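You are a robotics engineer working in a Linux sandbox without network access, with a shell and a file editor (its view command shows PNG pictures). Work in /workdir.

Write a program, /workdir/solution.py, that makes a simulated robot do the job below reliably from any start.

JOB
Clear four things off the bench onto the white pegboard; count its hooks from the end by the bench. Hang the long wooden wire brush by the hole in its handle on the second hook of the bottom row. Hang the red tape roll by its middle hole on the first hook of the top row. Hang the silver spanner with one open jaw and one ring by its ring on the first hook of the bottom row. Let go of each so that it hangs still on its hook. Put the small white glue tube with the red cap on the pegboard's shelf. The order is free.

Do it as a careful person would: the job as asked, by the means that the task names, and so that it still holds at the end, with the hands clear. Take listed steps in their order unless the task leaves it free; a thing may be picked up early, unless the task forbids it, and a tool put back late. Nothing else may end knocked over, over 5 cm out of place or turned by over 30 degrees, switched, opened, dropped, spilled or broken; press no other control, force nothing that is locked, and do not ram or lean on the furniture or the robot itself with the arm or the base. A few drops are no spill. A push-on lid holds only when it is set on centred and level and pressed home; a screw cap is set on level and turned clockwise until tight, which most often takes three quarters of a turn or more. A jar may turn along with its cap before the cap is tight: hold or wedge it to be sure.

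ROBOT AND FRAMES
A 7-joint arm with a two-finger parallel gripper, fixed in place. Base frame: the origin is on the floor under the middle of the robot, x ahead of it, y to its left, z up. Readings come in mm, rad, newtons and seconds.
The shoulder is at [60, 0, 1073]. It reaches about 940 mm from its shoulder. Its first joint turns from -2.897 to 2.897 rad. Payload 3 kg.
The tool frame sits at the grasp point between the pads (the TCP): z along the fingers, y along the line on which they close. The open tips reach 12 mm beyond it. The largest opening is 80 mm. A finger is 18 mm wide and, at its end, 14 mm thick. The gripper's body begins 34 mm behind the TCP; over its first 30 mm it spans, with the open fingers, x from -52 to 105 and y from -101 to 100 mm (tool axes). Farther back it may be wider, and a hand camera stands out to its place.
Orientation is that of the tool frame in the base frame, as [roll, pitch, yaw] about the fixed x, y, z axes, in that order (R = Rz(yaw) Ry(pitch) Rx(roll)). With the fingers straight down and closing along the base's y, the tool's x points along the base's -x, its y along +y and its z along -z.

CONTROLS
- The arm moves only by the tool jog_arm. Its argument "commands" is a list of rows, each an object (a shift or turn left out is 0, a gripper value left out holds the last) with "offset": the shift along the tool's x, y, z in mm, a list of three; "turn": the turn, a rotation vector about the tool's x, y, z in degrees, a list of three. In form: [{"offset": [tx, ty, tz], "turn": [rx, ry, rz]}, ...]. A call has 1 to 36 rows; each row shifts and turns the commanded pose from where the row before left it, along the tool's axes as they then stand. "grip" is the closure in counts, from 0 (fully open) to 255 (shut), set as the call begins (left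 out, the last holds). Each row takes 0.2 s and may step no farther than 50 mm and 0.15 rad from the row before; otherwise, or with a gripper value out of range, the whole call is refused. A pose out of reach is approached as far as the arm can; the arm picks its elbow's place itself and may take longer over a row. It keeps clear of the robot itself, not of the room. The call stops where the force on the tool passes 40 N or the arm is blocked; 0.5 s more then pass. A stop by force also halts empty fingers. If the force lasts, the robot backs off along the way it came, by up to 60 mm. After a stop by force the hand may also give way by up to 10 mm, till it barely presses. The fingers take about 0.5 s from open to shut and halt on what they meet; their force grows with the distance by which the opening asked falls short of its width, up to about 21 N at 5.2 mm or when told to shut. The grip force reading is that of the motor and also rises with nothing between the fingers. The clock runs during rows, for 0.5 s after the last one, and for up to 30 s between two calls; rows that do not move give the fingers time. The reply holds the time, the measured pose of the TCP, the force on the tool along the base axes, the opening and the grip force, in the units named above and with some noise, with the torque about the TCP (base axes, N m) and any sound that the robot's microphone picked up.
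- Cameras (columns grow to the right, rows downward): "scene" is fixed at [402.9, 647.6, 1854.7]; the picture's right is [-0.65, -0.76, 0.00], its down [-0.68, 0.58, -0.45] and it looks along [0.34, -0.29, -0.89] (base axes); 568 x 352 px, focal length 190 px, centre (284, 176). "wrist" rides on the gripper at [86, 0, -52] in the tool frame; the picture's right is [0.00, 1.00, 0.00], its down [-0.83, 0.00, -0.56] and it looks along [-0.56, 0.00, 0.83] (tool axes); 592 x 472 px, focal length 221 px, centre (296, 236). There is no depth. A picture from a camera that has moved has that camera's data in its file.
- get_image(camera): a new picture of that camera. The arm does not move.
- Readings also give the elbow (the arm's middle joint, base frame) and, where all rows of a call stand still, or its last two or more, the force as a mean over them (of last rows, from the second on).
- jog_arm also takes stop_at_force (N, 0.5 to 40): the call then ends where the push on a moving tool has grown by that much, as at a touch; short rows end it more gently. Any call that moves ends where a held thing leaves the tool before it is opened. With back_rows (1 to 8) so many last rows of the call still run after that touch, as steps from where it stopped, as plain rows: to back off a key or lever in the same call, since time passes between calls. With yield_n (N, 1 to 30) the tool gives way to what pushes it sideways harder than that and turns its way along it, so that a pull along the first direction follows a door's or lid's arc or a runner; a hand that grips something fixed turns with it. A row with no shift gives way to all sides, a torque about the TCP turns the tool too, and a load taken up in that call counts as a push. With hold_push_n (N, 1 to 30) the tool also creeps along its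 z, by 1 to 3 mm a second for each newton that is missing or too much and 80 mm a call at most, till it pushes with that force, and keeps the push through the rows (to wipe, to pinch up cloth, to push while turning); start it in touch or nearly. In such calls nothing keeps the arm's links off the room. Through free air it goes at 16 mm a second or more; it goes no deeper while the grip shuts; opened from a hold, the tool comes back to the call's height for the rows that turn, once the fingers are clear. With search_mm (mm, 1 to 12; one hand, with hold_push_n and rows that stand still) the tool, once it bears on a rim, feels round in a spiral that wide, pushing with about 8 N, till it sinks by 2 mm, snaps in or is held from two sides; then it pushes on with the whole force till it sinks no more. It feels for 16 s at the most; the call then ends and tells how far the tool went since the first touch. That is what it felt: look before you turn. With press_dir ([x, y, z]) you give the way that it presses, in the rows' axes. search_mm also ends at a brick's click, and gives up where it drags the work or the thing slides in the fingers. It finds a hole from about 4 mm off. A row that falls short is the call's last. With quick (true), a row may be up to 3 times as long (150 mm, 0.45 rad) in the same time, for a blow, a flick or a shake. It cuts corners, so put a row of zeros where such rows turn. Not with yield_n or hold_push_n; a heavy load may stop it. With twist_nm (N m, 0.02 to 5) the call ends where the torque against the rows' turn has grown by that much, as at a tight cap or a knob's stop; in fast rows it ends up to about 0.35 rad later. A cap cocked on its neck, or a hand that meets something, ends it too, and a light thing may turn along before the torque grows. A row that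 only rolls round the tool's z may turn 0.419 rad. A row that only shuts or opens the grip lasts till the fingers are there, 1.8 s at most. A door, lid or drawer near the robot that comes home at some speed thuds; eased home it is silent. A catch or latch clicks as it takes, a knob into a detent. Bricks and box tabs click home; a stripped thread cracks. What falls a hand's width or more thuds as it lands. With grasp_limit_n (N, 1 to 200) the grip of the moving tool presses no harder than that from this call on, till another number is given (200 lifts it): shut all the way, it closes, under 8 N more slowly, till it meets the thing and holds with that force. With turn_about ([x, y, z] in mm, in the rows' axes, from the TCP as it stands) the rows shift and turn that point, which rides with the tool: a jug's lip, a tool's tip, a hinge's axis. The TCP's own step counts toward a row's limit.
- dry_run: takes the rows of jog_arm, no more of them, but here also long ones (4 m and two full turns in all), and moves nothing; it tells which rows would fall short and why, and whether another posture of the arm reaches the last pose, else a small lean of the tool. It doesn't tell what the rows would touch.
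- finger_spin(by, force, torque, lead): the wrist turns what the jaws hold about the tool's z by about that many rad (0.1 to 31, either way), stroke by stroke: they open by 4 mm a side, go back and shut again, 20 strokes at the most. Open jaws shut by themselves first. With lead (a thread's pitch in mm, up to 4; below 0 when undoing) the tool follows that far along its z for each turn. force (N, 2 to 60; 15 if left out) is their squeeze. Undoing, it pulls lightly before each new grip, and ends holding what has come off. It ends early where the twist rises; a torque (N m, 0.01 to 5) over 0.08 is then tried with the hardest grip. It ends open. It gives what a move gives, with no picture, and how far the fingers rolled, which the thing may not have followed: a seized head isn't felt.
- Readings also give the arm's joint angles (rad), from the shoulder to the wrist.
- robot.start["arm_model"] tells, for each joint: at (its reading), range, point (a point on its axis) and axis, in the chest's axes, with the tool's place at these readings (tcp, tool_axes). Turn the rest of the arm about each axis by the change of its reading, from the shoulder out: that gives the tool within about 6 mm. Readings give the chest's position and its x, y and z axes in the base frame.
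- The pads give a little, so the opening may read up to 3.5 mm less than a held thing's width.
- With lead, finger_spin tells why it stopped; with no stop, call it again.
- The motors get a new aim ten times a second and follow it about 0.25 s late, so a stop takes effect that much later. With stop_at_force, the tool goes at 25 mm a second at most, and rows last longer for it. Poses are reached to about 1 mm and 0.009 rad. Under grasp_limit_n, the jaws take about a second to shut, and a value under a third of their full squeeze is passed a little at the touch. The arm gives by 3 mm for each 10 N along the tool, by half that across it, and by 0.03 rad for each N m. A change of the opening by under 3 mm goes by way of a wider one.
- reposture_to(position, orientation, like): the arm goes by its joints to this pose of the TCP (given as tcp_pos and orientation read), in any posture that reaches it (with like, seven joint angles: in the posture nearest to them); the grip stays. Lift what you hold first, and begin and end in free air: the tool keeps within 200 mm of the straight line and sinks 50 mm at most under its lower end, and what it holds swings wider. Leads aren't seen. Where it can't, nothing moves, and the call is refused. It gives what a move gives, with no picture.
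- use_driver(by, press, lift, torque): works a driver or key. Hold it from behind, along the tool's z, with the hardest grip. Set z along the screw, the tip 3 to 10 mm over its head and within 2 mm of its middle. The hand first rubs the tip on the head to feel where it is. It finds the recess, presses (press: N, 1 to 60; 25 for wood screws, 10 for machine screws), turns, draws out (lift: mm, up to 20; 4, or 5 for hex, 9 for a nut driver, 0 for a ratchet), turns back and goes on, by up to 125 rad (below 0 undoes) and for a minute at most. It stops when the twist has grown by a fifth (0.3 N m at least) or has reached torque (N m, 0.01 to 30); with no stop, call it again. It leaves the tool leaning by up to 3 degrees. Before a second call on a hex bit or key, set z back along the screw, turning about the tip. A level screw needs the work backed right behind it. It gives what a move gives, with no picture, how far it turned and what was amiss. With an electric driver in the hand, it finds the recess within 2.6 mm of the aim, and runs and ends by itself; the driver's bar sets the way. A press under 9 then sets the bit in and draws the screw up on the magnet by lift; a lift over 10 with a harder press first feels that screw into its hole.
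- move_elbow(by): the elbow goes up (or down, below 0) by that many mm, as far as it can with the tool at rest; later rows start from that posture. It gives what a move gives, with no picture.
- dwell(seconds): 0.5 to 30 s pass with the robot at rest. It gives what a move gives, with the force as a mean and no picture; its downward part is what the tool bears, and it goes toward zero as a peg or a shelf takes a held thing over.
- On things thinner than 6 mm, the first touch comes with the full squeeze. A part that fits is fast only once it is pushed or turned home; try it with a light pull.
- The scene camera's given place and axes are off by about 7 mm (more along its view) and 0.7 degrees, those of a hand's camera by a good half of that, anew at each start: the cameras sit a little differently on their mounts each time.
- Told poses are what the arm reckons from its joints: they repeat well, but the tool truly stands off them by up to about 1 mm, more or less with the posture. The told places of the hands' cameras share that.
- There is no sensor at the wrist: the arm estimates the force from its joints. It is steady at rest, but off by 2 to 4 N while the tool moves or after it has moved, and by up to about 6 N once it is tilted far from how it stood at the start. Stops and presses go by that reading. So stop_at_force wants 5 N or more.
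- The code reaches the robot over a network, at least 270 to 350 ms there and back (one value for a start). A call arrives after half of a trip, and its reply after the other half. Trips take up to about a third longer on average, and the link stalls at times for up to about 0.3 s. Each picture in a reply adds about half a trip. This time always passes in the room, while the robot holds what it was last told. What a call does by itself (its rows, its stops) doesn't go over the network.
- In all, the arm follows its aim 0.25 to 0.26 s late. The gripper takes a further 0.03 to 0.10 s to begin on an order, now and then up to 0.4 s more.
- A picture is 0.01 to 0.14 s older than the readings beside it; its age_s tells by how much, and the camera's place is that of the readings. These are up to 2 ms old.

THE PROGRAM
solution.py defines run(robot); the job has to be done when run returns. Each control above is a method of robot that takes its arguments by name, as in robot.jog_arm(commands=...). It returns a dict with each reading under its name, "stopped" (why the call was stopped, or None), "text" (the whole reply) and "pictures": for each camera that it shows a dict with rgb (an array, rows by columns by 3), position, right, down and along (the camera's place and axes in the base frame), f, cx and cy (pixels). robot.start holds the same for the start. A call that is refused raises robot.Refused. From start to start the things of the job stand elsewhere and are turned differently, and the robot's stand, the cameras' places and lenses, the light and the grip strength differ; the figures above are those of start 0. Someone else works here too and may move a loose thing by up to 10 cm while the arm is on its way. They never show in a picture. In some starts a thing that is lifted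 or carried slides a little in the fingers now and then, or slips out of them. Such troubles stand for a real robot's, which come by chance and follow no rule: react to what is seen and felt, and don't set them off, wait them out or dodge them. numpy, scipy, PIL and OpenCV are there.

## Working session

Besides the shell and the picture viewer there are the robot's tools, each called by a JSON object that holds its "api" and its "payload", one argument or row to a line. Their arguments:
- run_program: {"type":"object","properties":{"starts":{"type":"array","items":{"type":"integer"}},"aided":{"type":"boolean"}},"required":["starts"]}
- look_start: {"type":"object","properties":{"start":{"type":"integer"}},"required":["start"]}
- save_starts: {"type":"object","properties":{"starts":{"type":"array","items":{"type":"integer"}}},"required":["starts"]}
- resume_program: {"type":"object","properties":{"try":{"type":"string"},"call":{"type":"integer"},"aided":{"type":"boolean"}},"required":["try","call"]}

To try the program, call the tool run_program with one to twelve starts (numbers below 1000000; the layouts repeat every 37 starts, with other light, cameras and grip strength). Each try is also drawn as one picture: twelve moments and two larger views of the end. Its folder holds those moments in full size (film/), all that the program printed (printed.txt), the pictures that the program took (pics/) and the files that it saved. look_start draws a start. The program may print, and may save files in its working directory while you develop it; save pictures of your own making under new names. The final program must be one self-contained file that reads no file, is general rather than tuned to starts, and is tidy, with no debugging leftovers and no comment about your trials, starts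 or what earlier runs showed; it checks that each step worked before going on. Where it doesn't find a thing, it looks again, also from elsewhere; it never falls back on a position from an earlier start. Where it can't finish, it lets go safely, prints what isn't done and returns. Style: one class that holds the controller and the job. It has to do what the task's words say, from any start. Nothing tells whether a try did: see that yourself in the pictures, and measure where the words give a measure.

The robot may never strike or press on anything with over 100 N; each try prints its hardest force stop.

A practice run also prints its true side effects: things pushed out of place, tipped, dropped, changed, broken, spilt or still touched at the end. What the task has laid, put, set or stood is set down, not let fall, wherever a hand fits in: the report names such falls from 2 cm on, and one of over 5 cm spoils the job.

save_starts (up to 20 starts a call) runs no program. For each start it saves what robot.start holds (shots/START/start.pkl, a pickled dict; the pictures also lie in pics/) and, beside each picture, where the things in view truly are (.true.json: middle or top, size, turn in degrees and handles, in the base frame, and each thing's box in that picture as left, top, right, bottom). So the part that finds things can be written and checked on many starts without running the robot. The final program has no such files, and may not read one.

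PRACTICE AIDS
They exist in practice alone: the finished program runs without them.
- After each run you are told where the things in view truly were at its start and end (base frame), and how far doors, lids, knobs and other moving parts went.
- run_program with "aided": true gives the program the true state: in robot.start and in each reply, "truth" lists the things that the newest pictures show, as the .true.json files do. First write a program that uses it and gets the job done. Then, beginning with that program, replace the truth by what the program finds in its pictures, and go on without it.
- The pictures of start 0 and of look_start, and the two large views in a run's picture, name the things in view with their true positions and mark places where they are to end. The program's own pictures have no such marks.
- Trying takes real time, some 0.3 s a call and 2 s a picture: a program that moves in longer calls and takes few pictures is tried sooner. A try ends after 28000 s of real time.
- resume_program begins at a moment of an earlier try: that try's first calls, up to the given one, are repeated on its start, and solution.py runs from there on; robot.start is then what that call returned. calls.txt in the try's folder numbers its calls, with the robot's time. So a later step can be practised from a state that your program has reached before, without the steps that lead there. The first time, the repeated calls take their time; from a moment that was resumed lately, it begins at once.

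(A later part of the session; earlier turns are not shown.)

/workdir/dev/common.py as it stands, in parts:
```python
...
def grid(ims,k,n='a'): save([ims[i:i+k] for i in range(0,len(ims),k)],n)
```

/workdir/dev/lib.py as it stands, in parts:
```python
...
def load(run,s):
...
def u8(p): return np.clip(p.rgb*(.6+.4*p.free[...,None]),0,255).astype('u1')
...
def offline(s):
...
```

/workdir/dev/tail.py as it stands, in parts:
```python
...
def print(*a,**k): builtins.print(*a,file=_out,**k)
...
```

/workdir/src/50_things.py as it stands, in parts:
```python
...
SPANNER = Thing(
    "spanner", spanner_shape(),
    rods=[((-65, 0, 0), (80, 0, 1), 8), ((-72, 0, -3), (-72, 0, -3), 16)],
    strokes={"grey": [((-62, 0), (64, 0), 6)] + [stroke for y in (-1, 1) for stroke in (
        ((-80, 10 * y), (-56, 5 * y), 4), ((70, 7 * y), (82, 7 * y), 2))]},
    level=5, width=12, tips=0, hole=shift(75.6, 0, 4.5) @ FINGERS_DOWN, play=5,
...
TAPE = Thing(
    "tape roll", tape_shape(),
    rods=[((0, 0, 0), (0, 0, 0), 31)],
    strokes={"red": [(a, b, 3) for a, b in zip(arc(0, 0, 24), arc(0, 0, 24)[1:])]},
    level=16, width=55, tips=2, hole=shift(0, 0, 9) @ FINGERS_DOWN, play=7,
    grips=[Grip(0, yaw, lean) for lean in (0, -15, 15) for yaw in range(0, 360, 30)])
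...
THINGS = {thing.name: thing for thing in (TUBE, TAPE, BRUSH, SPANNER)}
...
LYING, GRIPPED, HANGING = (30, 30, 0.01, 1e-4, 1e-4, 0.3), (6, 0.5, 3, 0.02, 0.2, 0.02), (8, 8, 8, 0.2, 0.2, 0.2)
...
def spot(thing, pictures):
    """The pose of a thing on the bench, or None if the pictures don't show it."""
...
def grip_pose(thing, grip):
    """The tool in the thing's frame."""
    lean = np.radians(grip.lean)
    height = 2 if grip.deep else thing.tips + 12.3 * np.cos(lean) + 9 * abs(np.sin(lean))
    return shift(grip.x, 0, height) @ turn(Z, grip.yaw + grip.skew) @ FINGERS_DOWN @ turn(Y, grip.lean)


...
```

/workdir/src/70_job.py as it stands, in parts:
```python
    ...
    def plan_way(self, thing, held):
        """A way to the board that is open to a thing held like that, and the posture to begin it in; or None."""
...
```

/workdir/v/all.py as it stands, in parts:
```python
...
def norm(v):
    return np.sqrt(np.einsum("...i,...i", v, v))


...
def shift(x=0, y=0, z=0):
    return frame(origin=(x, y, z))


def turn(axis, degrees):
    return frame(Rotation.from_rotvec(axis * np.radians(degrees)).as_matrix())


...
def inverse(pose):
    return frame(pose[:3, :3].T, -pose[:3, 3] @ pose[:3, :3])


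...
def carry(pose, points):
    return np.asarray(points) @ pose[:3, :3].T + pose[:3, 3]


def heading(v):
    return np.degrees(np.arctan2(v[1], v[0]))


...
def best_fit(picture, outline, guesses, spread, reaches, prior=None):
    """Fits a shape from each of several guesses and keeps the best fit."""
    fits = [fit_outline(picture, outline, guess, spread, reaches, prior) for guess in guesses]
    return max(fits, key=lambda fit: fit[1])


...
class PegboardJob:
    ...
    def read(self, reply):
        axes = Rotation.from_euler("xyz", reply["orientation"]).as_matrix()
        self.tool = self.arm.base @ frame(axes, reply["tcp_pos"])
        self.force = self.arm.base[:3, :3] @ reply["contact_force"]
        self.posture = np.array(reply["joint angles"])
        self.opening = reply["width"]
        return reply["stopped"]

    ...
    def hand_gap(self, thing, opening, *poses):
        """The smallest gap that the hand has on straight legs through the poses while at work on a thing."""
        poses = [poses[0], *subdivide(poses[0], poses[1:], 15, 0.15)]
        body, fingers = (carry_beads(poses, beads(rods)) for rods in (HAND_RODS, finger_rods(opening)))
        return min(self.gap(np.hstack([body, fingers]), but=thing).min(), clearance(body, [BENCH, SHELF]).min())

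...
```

```bash
cd /workdir && cat > dev/o.sh <<'E'
#!/bin/bash
# o.sh RUN START [from-line] : log without routine lines
grep -v "^<[0-9@]*> hold.* lag\|refused rep" /workdir/runs/$(printf %03d $1)_start$2/out.txt | sed 's/; the commanded pose is now the measured one//; s/  */ /g; s/<[0-9@]*> \(<[0-9@]*> \)*\(<[0-9@]*>\)/\2/; s/\(take [^]]*] [^]]*]\).*/\1/; s/hold .* sunk/sunk/' | cut -c1-${W:-170} | sed -n "${3:-1,\$}p"
E
chmod +x dev/o.sh; dev/o.sh 18 0; echo; dev/o.sh 18 26
```

```text
<8@48> 1.6 1.02 1.8 1.94 1.89 0.1 board [-759.87 -194.89 0.05 1419.07] [-3.05 1.02 7.43 0. 0. -0. ] 0.19671603359375922 [ -65.1 1296.72 50.5 -86.8 1296.72 50.5 -330.2 129
<11@58> glue tube 0.85/0.94 0.24/0.56 tape roll 0.72/0.82 0.72/0.83 wire brush 0.75/0.65 0.63/0.46 spanner 0.90/0.79 0.78/0.65 <12@62> still 0.82 [-0.68 0.09] glue tube 0
down [ 0.61 -0.14 0.26] [-0.5 -0.4 1.2] shut 18.1
lag [-0.63 -0.31 -0.09]
lag [ 0.47 0.21 -1.35]
lag [0.33 0.53 0.15]
sunk glue tube -2.6470348886346073
<13@79> red 494
<16@91> tape roll 0.72/0.85 0.72/0.84 wire brush 0.75/0.69 0.63/0.48 spanner 0.90/0.81 0.78/0.65 <17@96> still 0.72 [ 0.17 -0.53] tape roll 0.80/0.71 0.80/0.72 take [ 0 3
down [ 0.51 -0.59 -15.9 ] [-0.3 0.4 2.3] Setback: the fingers met something on their way down to the tape roll
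<20@110> tape roll 0.69/0.82 0.68/0.82 wire brush 0.75/0.66 0.63/0.48 spanner 0.90/0.80 0.78/0.67 <21@115> still 0.71 [-0.28 -1. ] tape roll 0.78/0.71 0.77/0.71 take [0 0
down [-0.05 0.02 0.2 ] [-0.8 -0. 1.2] shut 54.2
[120] !! STOP reposture_to the held thing left the tool
[120] !! heard: thud
Setback: the held thing left the tool
<24@131> tape roll 0.72/0.81 0.72/0.82 wire brush 0.75/0.66 0.63/0.48 spanner 0.89/0.81 0.78/0.64 <25@135> still 0.73 [ 0.14 -0.01] tape roll 0.86/0.72 0.85/0.73 take [0 
down [0.44 0.7 0. ] [-0.7 -0.7 1.3] shut 54.7
<32@156> sunk tape roll 0.7743405618491579
<33@159> shows tape roll 0.72 [-0.17 -0.03 -0.44 0.01 0.05 0.02]
<36@170> wire brush 0.75/0.69 0.63/0.49 spanner 0.90/0.80 0.78/0.63 <37@174> still 0.86 [-0.89 0.31] take [-33 0 0 0 0] [-0.89 0.31 -0. ]
down [ 0.11 -0.28 0.1 ] [-0.6 -0.7 1.7] shut 29.8
<80@273> sunk wire brush -0.9389082587414164
<81@276> shows wire brush 0.96 [ 0.38 -1.34 -1.64 -0.02 -0.01 0. ]
<84@288> spanner 0.90/0.80 0.77/0.64 <85@293> still 0.8 [-0.24 -0.2 ] spanner 0.93/0.80 0.81/0.50 take [-8 0 0 0 0] [-0.23 -0.2 0. ]
down [-0.16 0.85 -0.3 ] [-1.4 -0.1 3.9] shut 13.3
<88@311> spanner 0.80/0.85 0.67/0.61 <89@315> still 0.81 [0.01 0.49] spanner 0.51/0.59 0.50/0.81 take [-8 0 0 0 0] [ 0.01 0.48 -0. ]
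down [-1.03 0.05 -0.3 ] [-2.7 -1.3 4.8] shut 13.3
<92@332> spanner 0.54/0.90 0.47/0.59 <93@337> still 0.7 [2.39 0.64] spanner 0.23/0.33 0.21/0.37 Setback: the spanner is not where it was
<96@347> spanner 0.54/0.91 0.46/0.59 <97@351> still 0.71 [ 1.81 -0. ] spanner 0.23/0.35 0.21/0.39 Setback: the spanner is not where it was
<100@361> spanner 0.55/0.93 0.46/0.53 <101@365> still 0.69 [1.81 0.32] spanner 0.23/0.40 0.21/0.32 Setback: the spanner is not where it was
<104@375> spanner 0.54/0.91 0.46/0.53 <105@379> still 0.68 [2.35 0.5 ] spanner 0.23/0.31 0.22/0.33 Setback: the spanner is not where it was
<108@389> spanner 0.54/0.90 0.46/0.57 <109@393> still 0.7 [ 2.12 -0.01] spanner 0.23/0.35 0.21/0.41 Setback: the spanner is not where it was
<112@403> spanner 0.54/0.93 0.46/0.59 <113@407> still 0.69 [2.02 0.01] spanner 0.23/0.34 0.21/0.41 Setback: the spanner is not where it was
<116@417> spanner 0.54/0.90 0.47/0.56 <117@421> still 0.68 [1.52 0.66] spanner 0.23/0.32 0.21/0.29 Setback: the spanner is not where it was
<120@431> spanner 0.54/0.92 0.47/0.57 <121@435> still 0.69 [2.55 0.74] spanner 0.23/0.34 0.21/0.41 Setback: the spanner is not where it was
<124@445> spanner 0.54/0.90 0.46/0.54 <125@449> still 0.68 [1.83 0.24] spanner 0.23/0.29 0.22/0.30 Setback: the spanner is not where it was
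Not done: the spanner is not on the pegboard.

<7@39> 0.26 1.01 0.8 1.72 1.93 1.86 0.63 0.16 0.42 0.13 board [-559.53 -244.51 -0. 1418.82] [-1.02 0.57 17.18 -0. -0.01 -0. ] 0.18382866577896095 [ -65.8 1296.47 50.75 -8
<10@50> glue tube 0.78/0.91 0.36/0.57 tape roll 0.71/0.84 0.70/0.84 wire brush 0.75/0.81 0.63/0.48 spanner 0.91/0.82 0.79/0.65 <11@55> still 0.75 [1.32 0.05] glue tube 0.
down [-0.6 0.14 0.07] [ 0.4 -1.2 -0.7] shut 17.9
lag [-0.44 0.03 -0.1 ]
lag [ 0.46 -0.27 -0.3 ]
lag [-0.02 -0.35 -0.39]
sunk glue tube -1.3653301886577083
<12@73> red 490
<15@86> tape roll 0.71/0.82 0.71/0.82 wire brush 0.75/0.82 0.63/0.49 spanner 0.91/0.82 0.79/0.67 <16@91> still 0.86 [-0.84 0.17] take [-33 0 0 0 0] [-0.84 0.17 0. ]
down [ 0.45 0.51 -0.2 ] [-1.2 0. -2.5] shut 29.6
<78@238> sunk wire brush 2.4092958271832186
<79@241> shows wire brush 0.19 [-9.74 -2.78 -4.26 -0.05 0.09 -0.03]
<80@245> shows wire brush 0.34 [ 4.46 10.97 -4.69 0.39 0.14 0.04]
<81@250> shows wire brush 0.24 [ 10.32 0.68 -10.2 0.22 0.19 -0.06]
<82@258> shows wire brush 0.31 [-0.29 -2.56 4.09 0.07 -0.1 -0.01]
Setback: the wire brush did not stay on the board
<85@273> tape roll 0.70/0.85 0.69/0.85 wire brush 0.31/0.52 0.30/0.49 spanner 0.91/0.83 0.79/0.63 <86@277> <87@280> <88@283> <89@286> wire brush 0.29/0.48 0.26/0.46 <90@2
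down [-0.43 0.09 -0.01] [-1.4 -1.7 -1.5] shut 55.0
<93@307> tape roll 0.71/0.83 0.70/0.83 wire brush 0.30/0.54 0.30/0.45 spanner 0.91/0.84 0.80/0.65 <94@310> <95@313> <96@316> <97@319> wire brush 0.29/0.46 0.26/0.45 <98@3
down [-0.21 0.29 -0.24] [-0.6 -1.2 -1.9] shut 54.0
[328] !! STOP reposture_to the held thing left the tool
[328] !! heard: thud
Setback: the held thing left the tool
<101@339> tape roll 0.81/0.78 0.80/0.77 wire brush 0.30/0.55 0.29/0.51 spanner 0.75/0.79 0.65/0.60 <102@343> <103@346> <104@349> <105@352> wire brush 0.29/0.47 0.26/0.44 
Not done: the wire brush is not on the pegboard.
Not done: the spanner is not on the pegboard.
```

```bash
cd /workdir && grep "^<\(3[89]\|[4-7][0-9]\|80\)@" runs/018_start0/out.txt | sed 's/  */ /g' | cut -c1-140 | head -32; echo; grep "^<\(7[0-8]\)@" runs/018_start26/out.txt | sed 's/  */ /g' | cut -c1-140; dev/o.sh 18 6 | grep -v "^lag" | cut -c1-130 | sed -n '10,32p'
```

```text
<38@183> hold [ 0.71 0.11 0.2 -0. 0.01 -0. ] 0.89 [-1.8 -0.3 -0.2] [0.65] <39@185> hold [ 0.81 -0.03 -0.36 0. -0.01 0. ] 0.87 [-2.2 -1.7 -0.
<40@187> hold [-0.24 0.01 0.01 -0. 0. -0. ] 0.86 [-1.5 -1.2 -1.2] [0.78] lag [-0.77 -0.14 -0.85]
<41@189> hold [ 0.07 0.02 0.02 -0. 0. -0. ] 0.84 [-1.4 -1.1 -0.4] [0.79] lag [ 0.38 -0.13 1.09]
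<42@191> hold [-0.08 -0.01 -0.06 0. -0. 0. ] 0.86 [-1. -1.2 0.2] [0.79] lag [ 0.31 -0.32 -0.75]
<43@193> hold [ 0.12 0. 0.04 -0. 0. -0. ] 0.84 [-0.9 -0.2 0.4] [0.79] lag [ 0.19 0.93 -0.44]
<44@195> hold [-0.43 0.05 0.23 -0. 0.01 -0. ] 0.86 [-1.4 -0.8 0.4] [0.8] lag [-0.63 -1. 0.73]
<45@197> hold [-0.07 0. 0.16 0. -0. 0. ] 0.89 [-2.3 -0.2 1.6] [0.73] lag [-0.04 0.43 -0.02]
<46@199> hold [-0.03 0.01 0.02 0. -0. -0. ] 0.94 [ 0.2 -1.5 3.4] [0.65] lag [-0.06 -0.38 0.27]
<47@201> hold [-0.05 0.01 -0.26 -0. 0. -0. ] 0.92 [ 0.8 -2.1 4.4] [0.64] lag [ 0.9 -0.25 0.65]
<48@203> hold [-0.42 -0.02 -0.57 0. 0.01 0. ] 0.93 [ 0.9 -1.1 8.6] [0.66] lag [ 1.3 -0.26 -0.35]
<49@205> hold [-0.18 0.01 0. -0. 0. -0. ] 0.94 [ 1.1 -2.2 9.2] [0.64] lag [ 0.66 0.08 -0.55]
<50@207> hold [ 0.1 0. 0.03 0. -0. 0. ] 0.94 [-0.1 -1.3 7.4] [0.63] lag [-1.71 0.04 0.48]
<51@209> hold [ 1.45 0. 1.41 0. -0.04 0. ] 0.92 [-2. -1. 3.5] [0.62] lag [-6.49 0.24 0.79]
<52@214> hold [-0.28 0.06 -0.21 -0. 0.02 -0. ] 0.91 [-2.6 -0.4 0.4] [0.69] <53@216> hold [ 0.02 -0.01 -0.22 0. -0. 0. ] 0.91 [-2.1 -1.4 -0.3
<54@218> hold [ 0.02 0.03 0.04 0. 0. -0. ] 0.91 [-1.4 -1.2 -0.4] [0.75] lag [ 0.57 1.17 -0.28]
<55@220> hold [-0.02 -0.01 -0.02 0. -0. 0. ] 0.89 [-2.8 -0.3 -0.2] [0.76] lag [-0.11 -0.61 -0.43]
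<56@222> hold [ 0.02 0.03 0.05 -0. 0. -0. ] 0.88 [-2.6 -1.2 1.2] [0.76] lag [0.32 0.76 0.79]
<57@224> hold [-0.05 -0. -0.04 0. -0. 0. ] 0.89 [-1.2 -0. 0. ] [0.76] lag [ 0.17 -0.13 -1.2 ]
<58@226> hold [-0.11 0.02 0.09 -0. 0. -0. ] 0.9 [-1.7 -1.2 1.2] [0.76] lag [-0.31 -1.18 0.01]
<59@228> hold [ 0. 0.01 -0.05 -0. 0. -0. ] 0.9 [-2.1 -1.5 0.1] [0.72] lag [-0.46 1.37 0.73]
<60@230> hold [-0.02 -0.01 -0.02 -0. 0. 0. ] 0.94 [-1.5 -0.9 1.8] [0.65] lag [0.02 0.12 0.13]
<61@232> hold [-0.01 0.01 -0.11 0. -0. 0. ] 0.91 [ 1.8 -2.3 6.4] [0.63] lag [ 0.86 -0.67 0.3 ]
<62@234> hold [-0.67 -0.02 -0.86 0. 0.01 0. ] 0.95 [-0.1 -0.9 5.5] [0.17] lag [ 0.93 -0.27 0.15]
<63@236> hold [-0.04 0. 0.12 -0. -0. -0. ] 0.95 [-0.9 -1.1 5.9] [0.] lag [ 1. 0.39 -0.51]
<64@238> hold [ 0.26 0.02 0.26 0. -0.01 0. ] 0.94 [-2.3 -1.6 7. ] [0.03] lag [-1.72 0.24 0.48]
<65@240> hold [ 1.3 0.01 1.22 -0. -0.04 0. ] 0.94 [-0.9 -2.8 3.6] [0.06] lag [-5.57 -0.59 1. ]
<66@245> hold [-0.32 0.04 -0.28 -0. 0.02 -0. ] 0.9 [-1.4 -0.2 0.5] [0.68] <67@247> hold [ 0.16 -0.02 -0.25 0. -0. 0. ] 0.88 [-1.8 -0.9 -0.1]
<68@249> hold [ 0.14 0. -0.01 0. -0. 0. ] 0.88 [-1.4 -1.5 -0.3] [0.77] lag [-0.1 0.89 1.37]
<69@251> hold [ 0.01 0.03 0.11 -0. 0. -0. ] 0.89 [-0.7 -1. 0.6] [0.77] lag [ 0.28 0.82 -0.75]
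<70@253> hold [-0. -0.02 -0.09 0. -0. 0. ] 0.86 [-1.7 -0.2 0.2] [0.78] lag [ 0.13 -0.41 0.18]
<71@255> hold [ 0.08 0.01 0.01 -0. -0. -0. ] 0.87 [ 2.9 -0.5 3.8] [0.78] lag [-0.12 -0.29 2.16]
<72@257> hold [ 0.38 0.02 0.69 -0. -0.02 -0. ] 0.88 [7.8 0.01 7. ] [0.79] lag [-0.38 0.43 3.58]

<70@222> hold [ 0.51 -0.01 0.05 0. -0. -0. ] 0.81 [ 2.2 -1.7 -1.3] [0.29] lag [ 0.47 -0.22 0.65]
<71@224> hold [-0.2 -0.07 0.04 0. -0. -0. ] 0.85 [ 1.4 -0.6 -0.6] [0.31] lag [-0.13 -1.46 1.23]
<72@226> hold [-0.06 -0.14 0.13 0.01 -0. -0.01] 0.81 [ 3.3 -1.7 3.3] [0.28] lag [ 0.42 -1.53 1.3 ]
<73@228> hold [-0.3 -0.23 -0.09 0.01 0. -0.01] 0.81 [6. 0.2 5.1] [0.23] lag [ 0.82 -1.6 1.31]
<74@230> hold [-0.57 -0.23 -0.32 0.01 0.01 -0.01] 0.8 [4.3 1.4 8.8] [0.19] lag [ 1.08 -1.9 0.32]
<75@232> hold [-0.2 -0.19 -0.15 0.01 0.01 -0.01] 0.76 [ 2.6 -1.7 6.1] [0.2] lag [ 0.89 -1.81 -0.02]
<76@234> hold [ 0.31 -0.22 0.33 0.01 -0.01 -0.01] 0.74 [ 1. -1.1 4.8] [0.21] lag [-1.86 -1.83 0.66]
<77@236> hold [-1.08 0.01 -0. -0. -0.03 -0. ] 0.59 [-1.9 -3.4 1.9] [0.22] lag [-4.38 -1.83 -1.55]
<78@238> hold [ 0.38 -0.03 0.22 0. -0. -0. ] 0.6 [-1.8 -2.1 -0.8] [0.22] sunk wire brush 2.4092958271832186
down [-0.26 0.39 0.6 ] [1.5 0.6 0.3] shut 54.4
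<28@130> sunk tape roll 0.5354059702153791
<29@133> shows tape roll 0.76 [-0.86 -1.25 -0.94 -0. 0.04 0.02]
<32@143> wire brush 0.72/0.84 0.58/0.56 spanner 0.84/0.83 0.79/0.63 <33@147> still 0.83 [-0.57 -0.59] take [-33 0 0 0 0] [-0.57 -0
down [-0.46 -0.17 0.4 ] [ 0.6 -0.8 1.2] shut 29.5
[235] !! STOP jog_arm stopped in row 4: the force on the tool passed its limit at 40 N (the readings are from after the stop)
[246] !! STOP jog_arm stopped in row 13: the force on the tool passed its limit at 50 N (the readings are from after the stop)
Setback: the wire brush would not go onto its place
<120@360> wire brush 0.76/0.81 0.63/0.55 spanner 0.84/0.82 0.79/0.62 <121@365> still 0.78 [-0.88 0.43] take [-33 0 0 0 0] [-0.88 0
down [-0.07 0.12 0.2 ] [1.6 1.1 1.7] shut 29.5
Setback: the wire brush would not go onto its place
<199@555> wire brush 0.74/0.75 0.61/0.57 spanner 0.84/0.83 0.79/0.62 <200@560> still 0.75 [-1.24 0.78] take [-33 0 0 0 0] [-1.24 0
down [-0.7 0.41 0.8 ] [1.6 1.6 1.9] shut 29.5
[645] !! STOP jog_arm stopped in row 8: the force on the tool passed its limit at 40 N (the readings are from after the stop)
[658] !! STOP jog_arm stopped in row 15: the force on the tool passed its limit at 46 N (the readings are from after the stop)
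[691] !! STOP jog_arm stopped in row 18: the force on the tool passed its limit at 49 N (the readings are from after the stop)
Setback: the wire brush would not go onto its place
<287@771> wire brush 0.75/0.77 0.62/0.64 spanner 0.84/0.85 0.79/0.64 <288@776> still 0.78 [-3.31 -0.22] take [-33 0 0 0 0] [-3.31 
down [-0.23 -0.13 -1.1 ] [0.2 1.4 1.7] shut 29.5
[939] !! STOP jog_arm stopped in row 27: the force on the tool passed its limit at 46 N (the readings are from after the stop)
Setback: the wire brush would not go onto its place
[941] !! STOP reposture_to the force on the tool passed its limit at 48 N (the readings are from after the stop)
[943] !! STOP reposture_to the force on the tool passed its limit at 43 N (the readings are from after the stop)
```

```bash
cd /workdir && tail -3 runs/018_start26/out.txt | cut -c150-400; dev/o.sh 18 27 | grep -v "^lag" | cut -c1-110 | sed -n '4,14p'; grep "^<\(3[4-9]\|4[0-9]\)@" runs/018_start27/out.txt | sed 's/  */ /g' | cut -c1-140 | head -16;  for s in 2 6 12; do echo $s; grep "lag" runs/018_start$s/out.txt | grep hold | sed -n '9,19p' | sed 's/  */ /g; s/hold [^]]*]//' | cut -c1-140; done
```

```text
105@352> wire brush 0.29/0.47 0.26/0.44 Not done: the tape roll is not on the pegboard.


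[64] !! STOP jog_arm stopped in row 8: the held thing left the tool
Setback: stopped in row 8: the held thing left the tool
<15@75> glue tube 0.82/0.88 0.21/0.59 tape roll 0.67/0.81 0.66/0.80 wire brush 0.82/0.64 0.69/0.58 spanner 0.9
down [-0.55 0.65 0.37] [-0.07 1.2 0.7 ] shut 18.1
sunk glue tube 0.10707427350553189
<17@97> red 324
<20@108> tape roll 0.67/0.79 0.66/0.79 wire brush 0.83/0.64 0.69/0.60 spanner 0.90/0.78 0.79/0.64 <21@113> sti
down [ 0.64 -0.3 0.7 ] [0.07 1.63 0.2 ] shut 54.9
<28@133> sunk tape roll 0.8887565879667818
<29@136> shows tape roll 0.75 [ 0.17 -0.3 -0.84 0.02 -0.03 -0.03]
<32@146> wire brush 0.82/0.63 0.69/0.56 spanner 0.89/0.77 0.78/0.64 <33@153> still 0.82 [-2.46 0.4 ] take [-33
<34@164> hold [ 1.79 0.07 0.97 -0. -0.01 -0. ] 0.92 [-0.14 2.4 -1.8 ] [0.75] <35@166> hold [ 0.01 0. -0.03 0. 0. 0. ] 0.89 [-0.71 2.12 -1.9 
<36@168> hold [-0.04 0.01 0.01 0. 0. -0. ] 0.93 [-0.14 1.56 -1.9 ] [0.82] lag [-0.2 0.16 -0.29]
<37@170> hold [-0. 0. 0.02 0. 0. -0. ] 0.93 [-0.35 -0.07 -0.3 ] [0.83] lag [ 0.76 -0.51 0.36]
<38@172> hold [ 0.03 -0.01 -0.01 -0. -0. 0. ] 0.91 [-0.14 1.7 -0.4 ] [0.84] lag [-0.08 -0.22 -0.28]
<39@174> hold [-0.02 0. 0.01 -0. 0. -0. ] 0.91 [-0.21 1.34 -2.4 ] [0.84] lag [-0.33 0.19 -0.47]
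<40@176> hold [-0.01 0. -0. 0. 0. 0. ] 0.91 [-0.21 0.21 -1.1 ] [0.84] lag [-0.17 0.34 0.62]
<41@178> hold [ 0.13 0.01 -0.12 -0. -0. -0. ] 0.9 [-0.49 0.92 -0.8 ] [0.89] lag [-0.58 -0.1 0.55]
<42@180> hold [ 0.1 -0.01 0.14 0. -0. 0. ] 0.93 [2.26 1.13 2.5 ] [0.85] lag [ 0.03 -0.05 0.69]
<43@182> hold [-0.09 -0.01 -0.02 -0. -0. 0. ] 0.92 [4.74 2.47 6.4 ] [0.85] lag [0.96 0.61 0.59]
<44@184> hold [-0.15 -0.01 -0.39 0. 0. 0. ] 0.93 [3.04 3.61 8.7 ] [0.75] lag [1.01 1.08 0.11]
<45@186> hold [-0.09 0.01 -0.09 0. 0. 0. ] 0.93 [ 5.59 2.05 10.8 ] [0.75] lag [0.54 0.59 0.13]
<46@188> hold [ 0.05 0.02 0.13 -0. -0. -0. ] 0.94 [2.9 2.33 9.2 ] [0.73] lag [-1.68 0.58 0.71]
<47@190> hold [ 1.08 0.02 1.17 -0. -0.03 0. ] 0.92 [-0.28 3.39 4.3 ] [0.72] lag [-6.42 0.28 0.98]
<48@195> hold [ 0.04 0.03 0.06 0. 0.01 -0. ] 0.94 [ 0.14 1.27 -1.4 ] [0.79] <49@197> hold [0.03 0.02 0.04 0. 0. 0. ] 0.93 [-0.71 0.71 -1.4 ]
2
<29@108>  0.91 [-0.7 0.4 1.1] [0.65] lag [ 0.3 -0.22 -0.66]
<30@110>  0.91 [-1.9 0.9 0.9] [0.64] lag [ 0.13 -0.24 0.54]
<31@112>  0.9 [-1.3 -0.4 2.1] [0.63] lag [ 0.25 0.49 -0.71]
<32@114>  0.92 [-2.1 0.9 2.3] [0.54] lag [-0.5 -0.61 0.69]
<33@116>  0.9 [-0.9 1.5 3.9] [0.45] lag [-0.23 -0.46 0.55]
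<34@118>  0.88 [1.9 1.1 6.5] [0.41] lag [0.94 0.85 0.56]
<35@120>  0.91 [-0.2 2.3 7. ] [0.17] lag [0.65 0.55 0.21]
<36@122>  0.91 [1.7 1.3 9.1] [0.01] lag [0.2 0.12 0. ]
<37@124>  0.93 [-1. 2.6 8. ] [-0.] lag [-2.19 -0.49 0.81]
<38@126>  0.9 [-2.1 0.6 6.9] [0.01] lag [-7.1 -0.46 1.11]
<39@131>  0.89 [-1.9 0.1 0.2] [0.58] <40@133> hold [ 0.4 -0.02 -0.09 -0. -0. 0. ] 0.85 [-0.2 1.4 0.6] [0.7] lag [ 0.53 1.29 -0.43]
6
<38@164>  0.95 [2.8 2.2 1. ] [0.65] lag [ 0.54 -1.09 -0.59]
<39@166>  0.96 [0.6 1.4 0.6] [0.64] lag [ 0.09 -0.48 -0.13]
<40@168>  0.94 [2.7 1.9 1.2] [0.63] lag [-0.74 0.72 1.39]
<41@170>  0.95 [2.9 3.7 1.2] [0.54] lag [-0.6 -0.23 1.5 ]
<42@172>  0.93 [8. 4.21 8.5 ] [0.46] lag [ 0.05 -0.05 1.76]
<43@174>  0.95 [10.3 3.91 14.8 ] [0.45] lag [0.74 0.14 1.66]
<44@176>  0.97 [10.09 5.41 19. ] [0.57] lag [ 1.03 -0.43 0.56]
<45@178>  0.96 [ 9.39 6.51 21.5 ] [0.59] lag [ 0.61 -0.55 0.61]
<46@180>  0.96 [ 7.9 5.11 19.3 ] [0.57] lag [-1.73 -0.42 1.01]
<47@182>  0.95 [ 8.8 5.11 18.7 ] [0.56] lag [-7.13 -0.52 1.66]
<48@187>  0.96 [2.6 2.4 0.4] [0.57] <49@189> hold [-0.02 0.02 0.01 -0. 0. -0. ] 0.97 [-0.1 3.2 0.9] [0.71] lag [ 0.58 0.08 -0.44]
12
<34@160>  0.9 [-3.3 2.3 0.2] [0.6] lag [-0.51 -0.27 1.21]
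<35@162>  0.92 [-3.4 0.3 0.5] [0.6] lag [ 0.26 0.24 -0.03]
<36@164>  0.92 [-3.4 -0.6 1.3] [0.61] lag [ 0.09 0.46 -0.48]
<37@166>  0.9 [-2.7 0.5 0.5] [0.57] lag [ 0.68 -1.09 0. ]
<38@168>  0.92 [-2.4 0.3 2.1] [0.54] lag [0.03 0.18 0.36]
<39@170>  0.9 [0.5 0.7 6.8] [0.53] lag [0.36 0.03 0.28]
<40@172>  0.96 [-1. 0.8 7.4] [0.5] lag [ 0.87 0.25 -0.8 ]
<41@174>  0.95 [-0.7 2.2 6.9] [0.46] lag [ 0.22 0.34 -0.73]
<42@176>  0.97 [-4. 2.1 3.6] [0.46] lag [-1.62 0.18 0.13]
<43@178>  0.93 [-7.2 2.2 -2.3] [0.45] lag [-4.86 -0.72 0.45]
```

```bash
cd /workdir && python - <<'E'
exec(open('/workdir/dev/lib.py').read())
def tr(L,k,name):
    t=[x for x in (L['log'][k]['truth'] or []) if name in x['name'] and 'double' not in x['name']]
    return (carry(L['base'],t[0]['centre']).round(),t[0].get('yaw')) if t else None
L=load(18,0)
for k in (16,17,19,20,21,23,24,25): print(k,tr(L,k,'tape'))
for k in (85,87,89,91,93): print(k,tr(L,k,'spanner'))
M=load(18,26)
ims=[u8(L['pic'](k)) for k in (17,89,93)]+[u8(M['pic'](k)) for k in (77,79,99)]
grid([cv2.resize(i,None,fx=.8,fy=.8,interpolation=cv2.INTER_AREA) for i in ims],3)
print(M['placed']['wire brush'],L['placed']['wire brush'])
E
```

```text
16 (array([-322.,  353.,  829.]), -101.0)
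17 (array([-322.,  353.,  829.]), -101.0)
19 (array([-373.,  379.,  829.]), -94.0)
20 (array([-373.,  379.,  829.]), -94.0)
21 (array([-373.,  379.,  829.]), -94.0)
23 (array([-270.,  343.,  829.]), -99.0)
24 (array([-270.,  343.,  829.]), -99.0)
25 (array([-270.,  343.,  829.]), -99.0)
85 (array([-98., 302., 824.]), -72.0)
87 (array([-200.,  192.,  824.]), 91.0)
89 (array([-200.,  192.,  824.]), 91.0)
91 (array([-201.,  136.,  822.]), 90.0)
93 (array([-201.,  136.,  822.]), 90.0)Traceback (most recent call last):
  File "<stdin>", line 11, in <module>
KeyError: 'wire brush'
```

View /workdir/v/a.png

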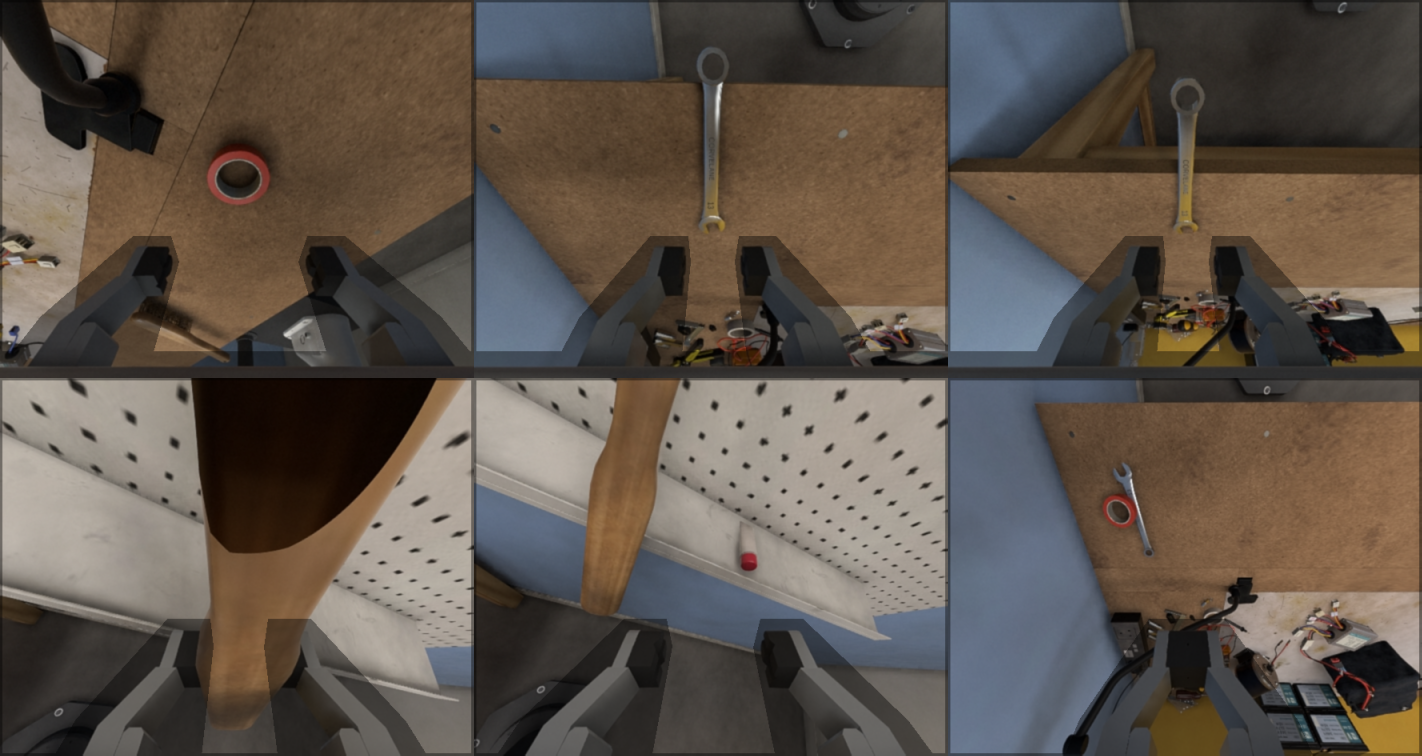

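```bash
cd /workdir && python - <<'E'
exec(open('/workdir/dev/lib.py').read())
M=load(18,26)
ps=[M['pic'](k) for k in (99,100,101)]
j=offline(26);j.lying={t.name:spot(t,ps) for t in (TAPE,SPANNER)}
for n,p in j.lying.items(): print(n,p[:2,3],heading(p[:3,0]))
print([round(j.hand_gap(TAPE,73,j.lying[TAPE.name]@grip_pose(TAPE,g))) for g in TAPE.grips])
print(j.plan_way(TAPE,inverse(grip_pose(TAPE,TAPE.grips[0]))) is not None)
# false-positive level of the outline fit in hover pictures
rng=np.random.default_rng(0);res={n:[] for n in THINGS}
for s in (0,2,6,12,26,27):
    L=load(18,s)
    for k in [k for k,o in enumerate(L['log']) if o['why']=='take'][:7]:
        p=L['pic'](k);T=L['base']@L['log'][k]['tool']
        for th in THINGS.values():
            for _ in range(4):
                g=shift(*(T[:2,3]+rng.normal(size=2)*40),820)@turn(Z,rng.uniform(0,360))
                q,sh=best_fit(p,th.outline,[g@shift(x) for x in (0,-5,5)],LYING,(8,5,3,2,1.5))
                if norm(q[:2,3]-T[:2,3])>45: res[th.name].append(sh)
for n,v in res.items(): print(n,len(v),np.percentile(v,[50,90,100]))
E
grep -ho "still [0-9.]* \[[^]]*\] [a-z]*" runs/018*/out.txt | awk '{print $NF,$2}' | sort | uniq | awk '{a[$1]=a[$1]" "$2} END{for(k in a) print k,a[k]}'; sed -n '296,304p' runs/018_start0/calls.txt | cut -c1-200
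```

```text
tape roll [-72.45 271.17] -1.3115466116853185
spanner [-100.75  283.66] 99.74855612074342
[-15, -11, -6, -11, -6, -7, -1, -4, -6, -11, -6, -9, -35, -28, -16, -11, 3, -5, 0, -2, -4, -10, -17, -26, 0, -2, -4, -10, -17, -6, 0, -2, -16, -11, 3, -5]
True
glue tube 88 [0.3  0.41 0.73]
tape roll 92 [0.27 0.37 0.4 ]
wire brush 74 [0.26 0.35 0.42]
spanner 83 [0.27 0.35 0.46]
tape  0.64 0.65 0.66 0.71 0.72 0.73 0.74 0.75
spanner  0.64 0.65 0.66 0.67 0.68 0.69 0.7 0.71 0.72 0.73 0.75 0.76 0.78 0.8 0.81 0.84
take  0.73 0.75 0.76 0.78 0.79 0.8 0.81 0.82 0.83 0.86
glue  0.68 0.69 0.7 0.75 0.76 0.79 0.81 0.82
296 531.4 s jog_arm
297 533.2 s jog_arm
298 541.1 s jog_arm
299 543.5 s jog_arm
300 545.1 s jog_arm
301 546.9 s jog_arm
302 548.9 s jog_arm
303 550.9 s reposture_to
304 552.1 s dwell
```

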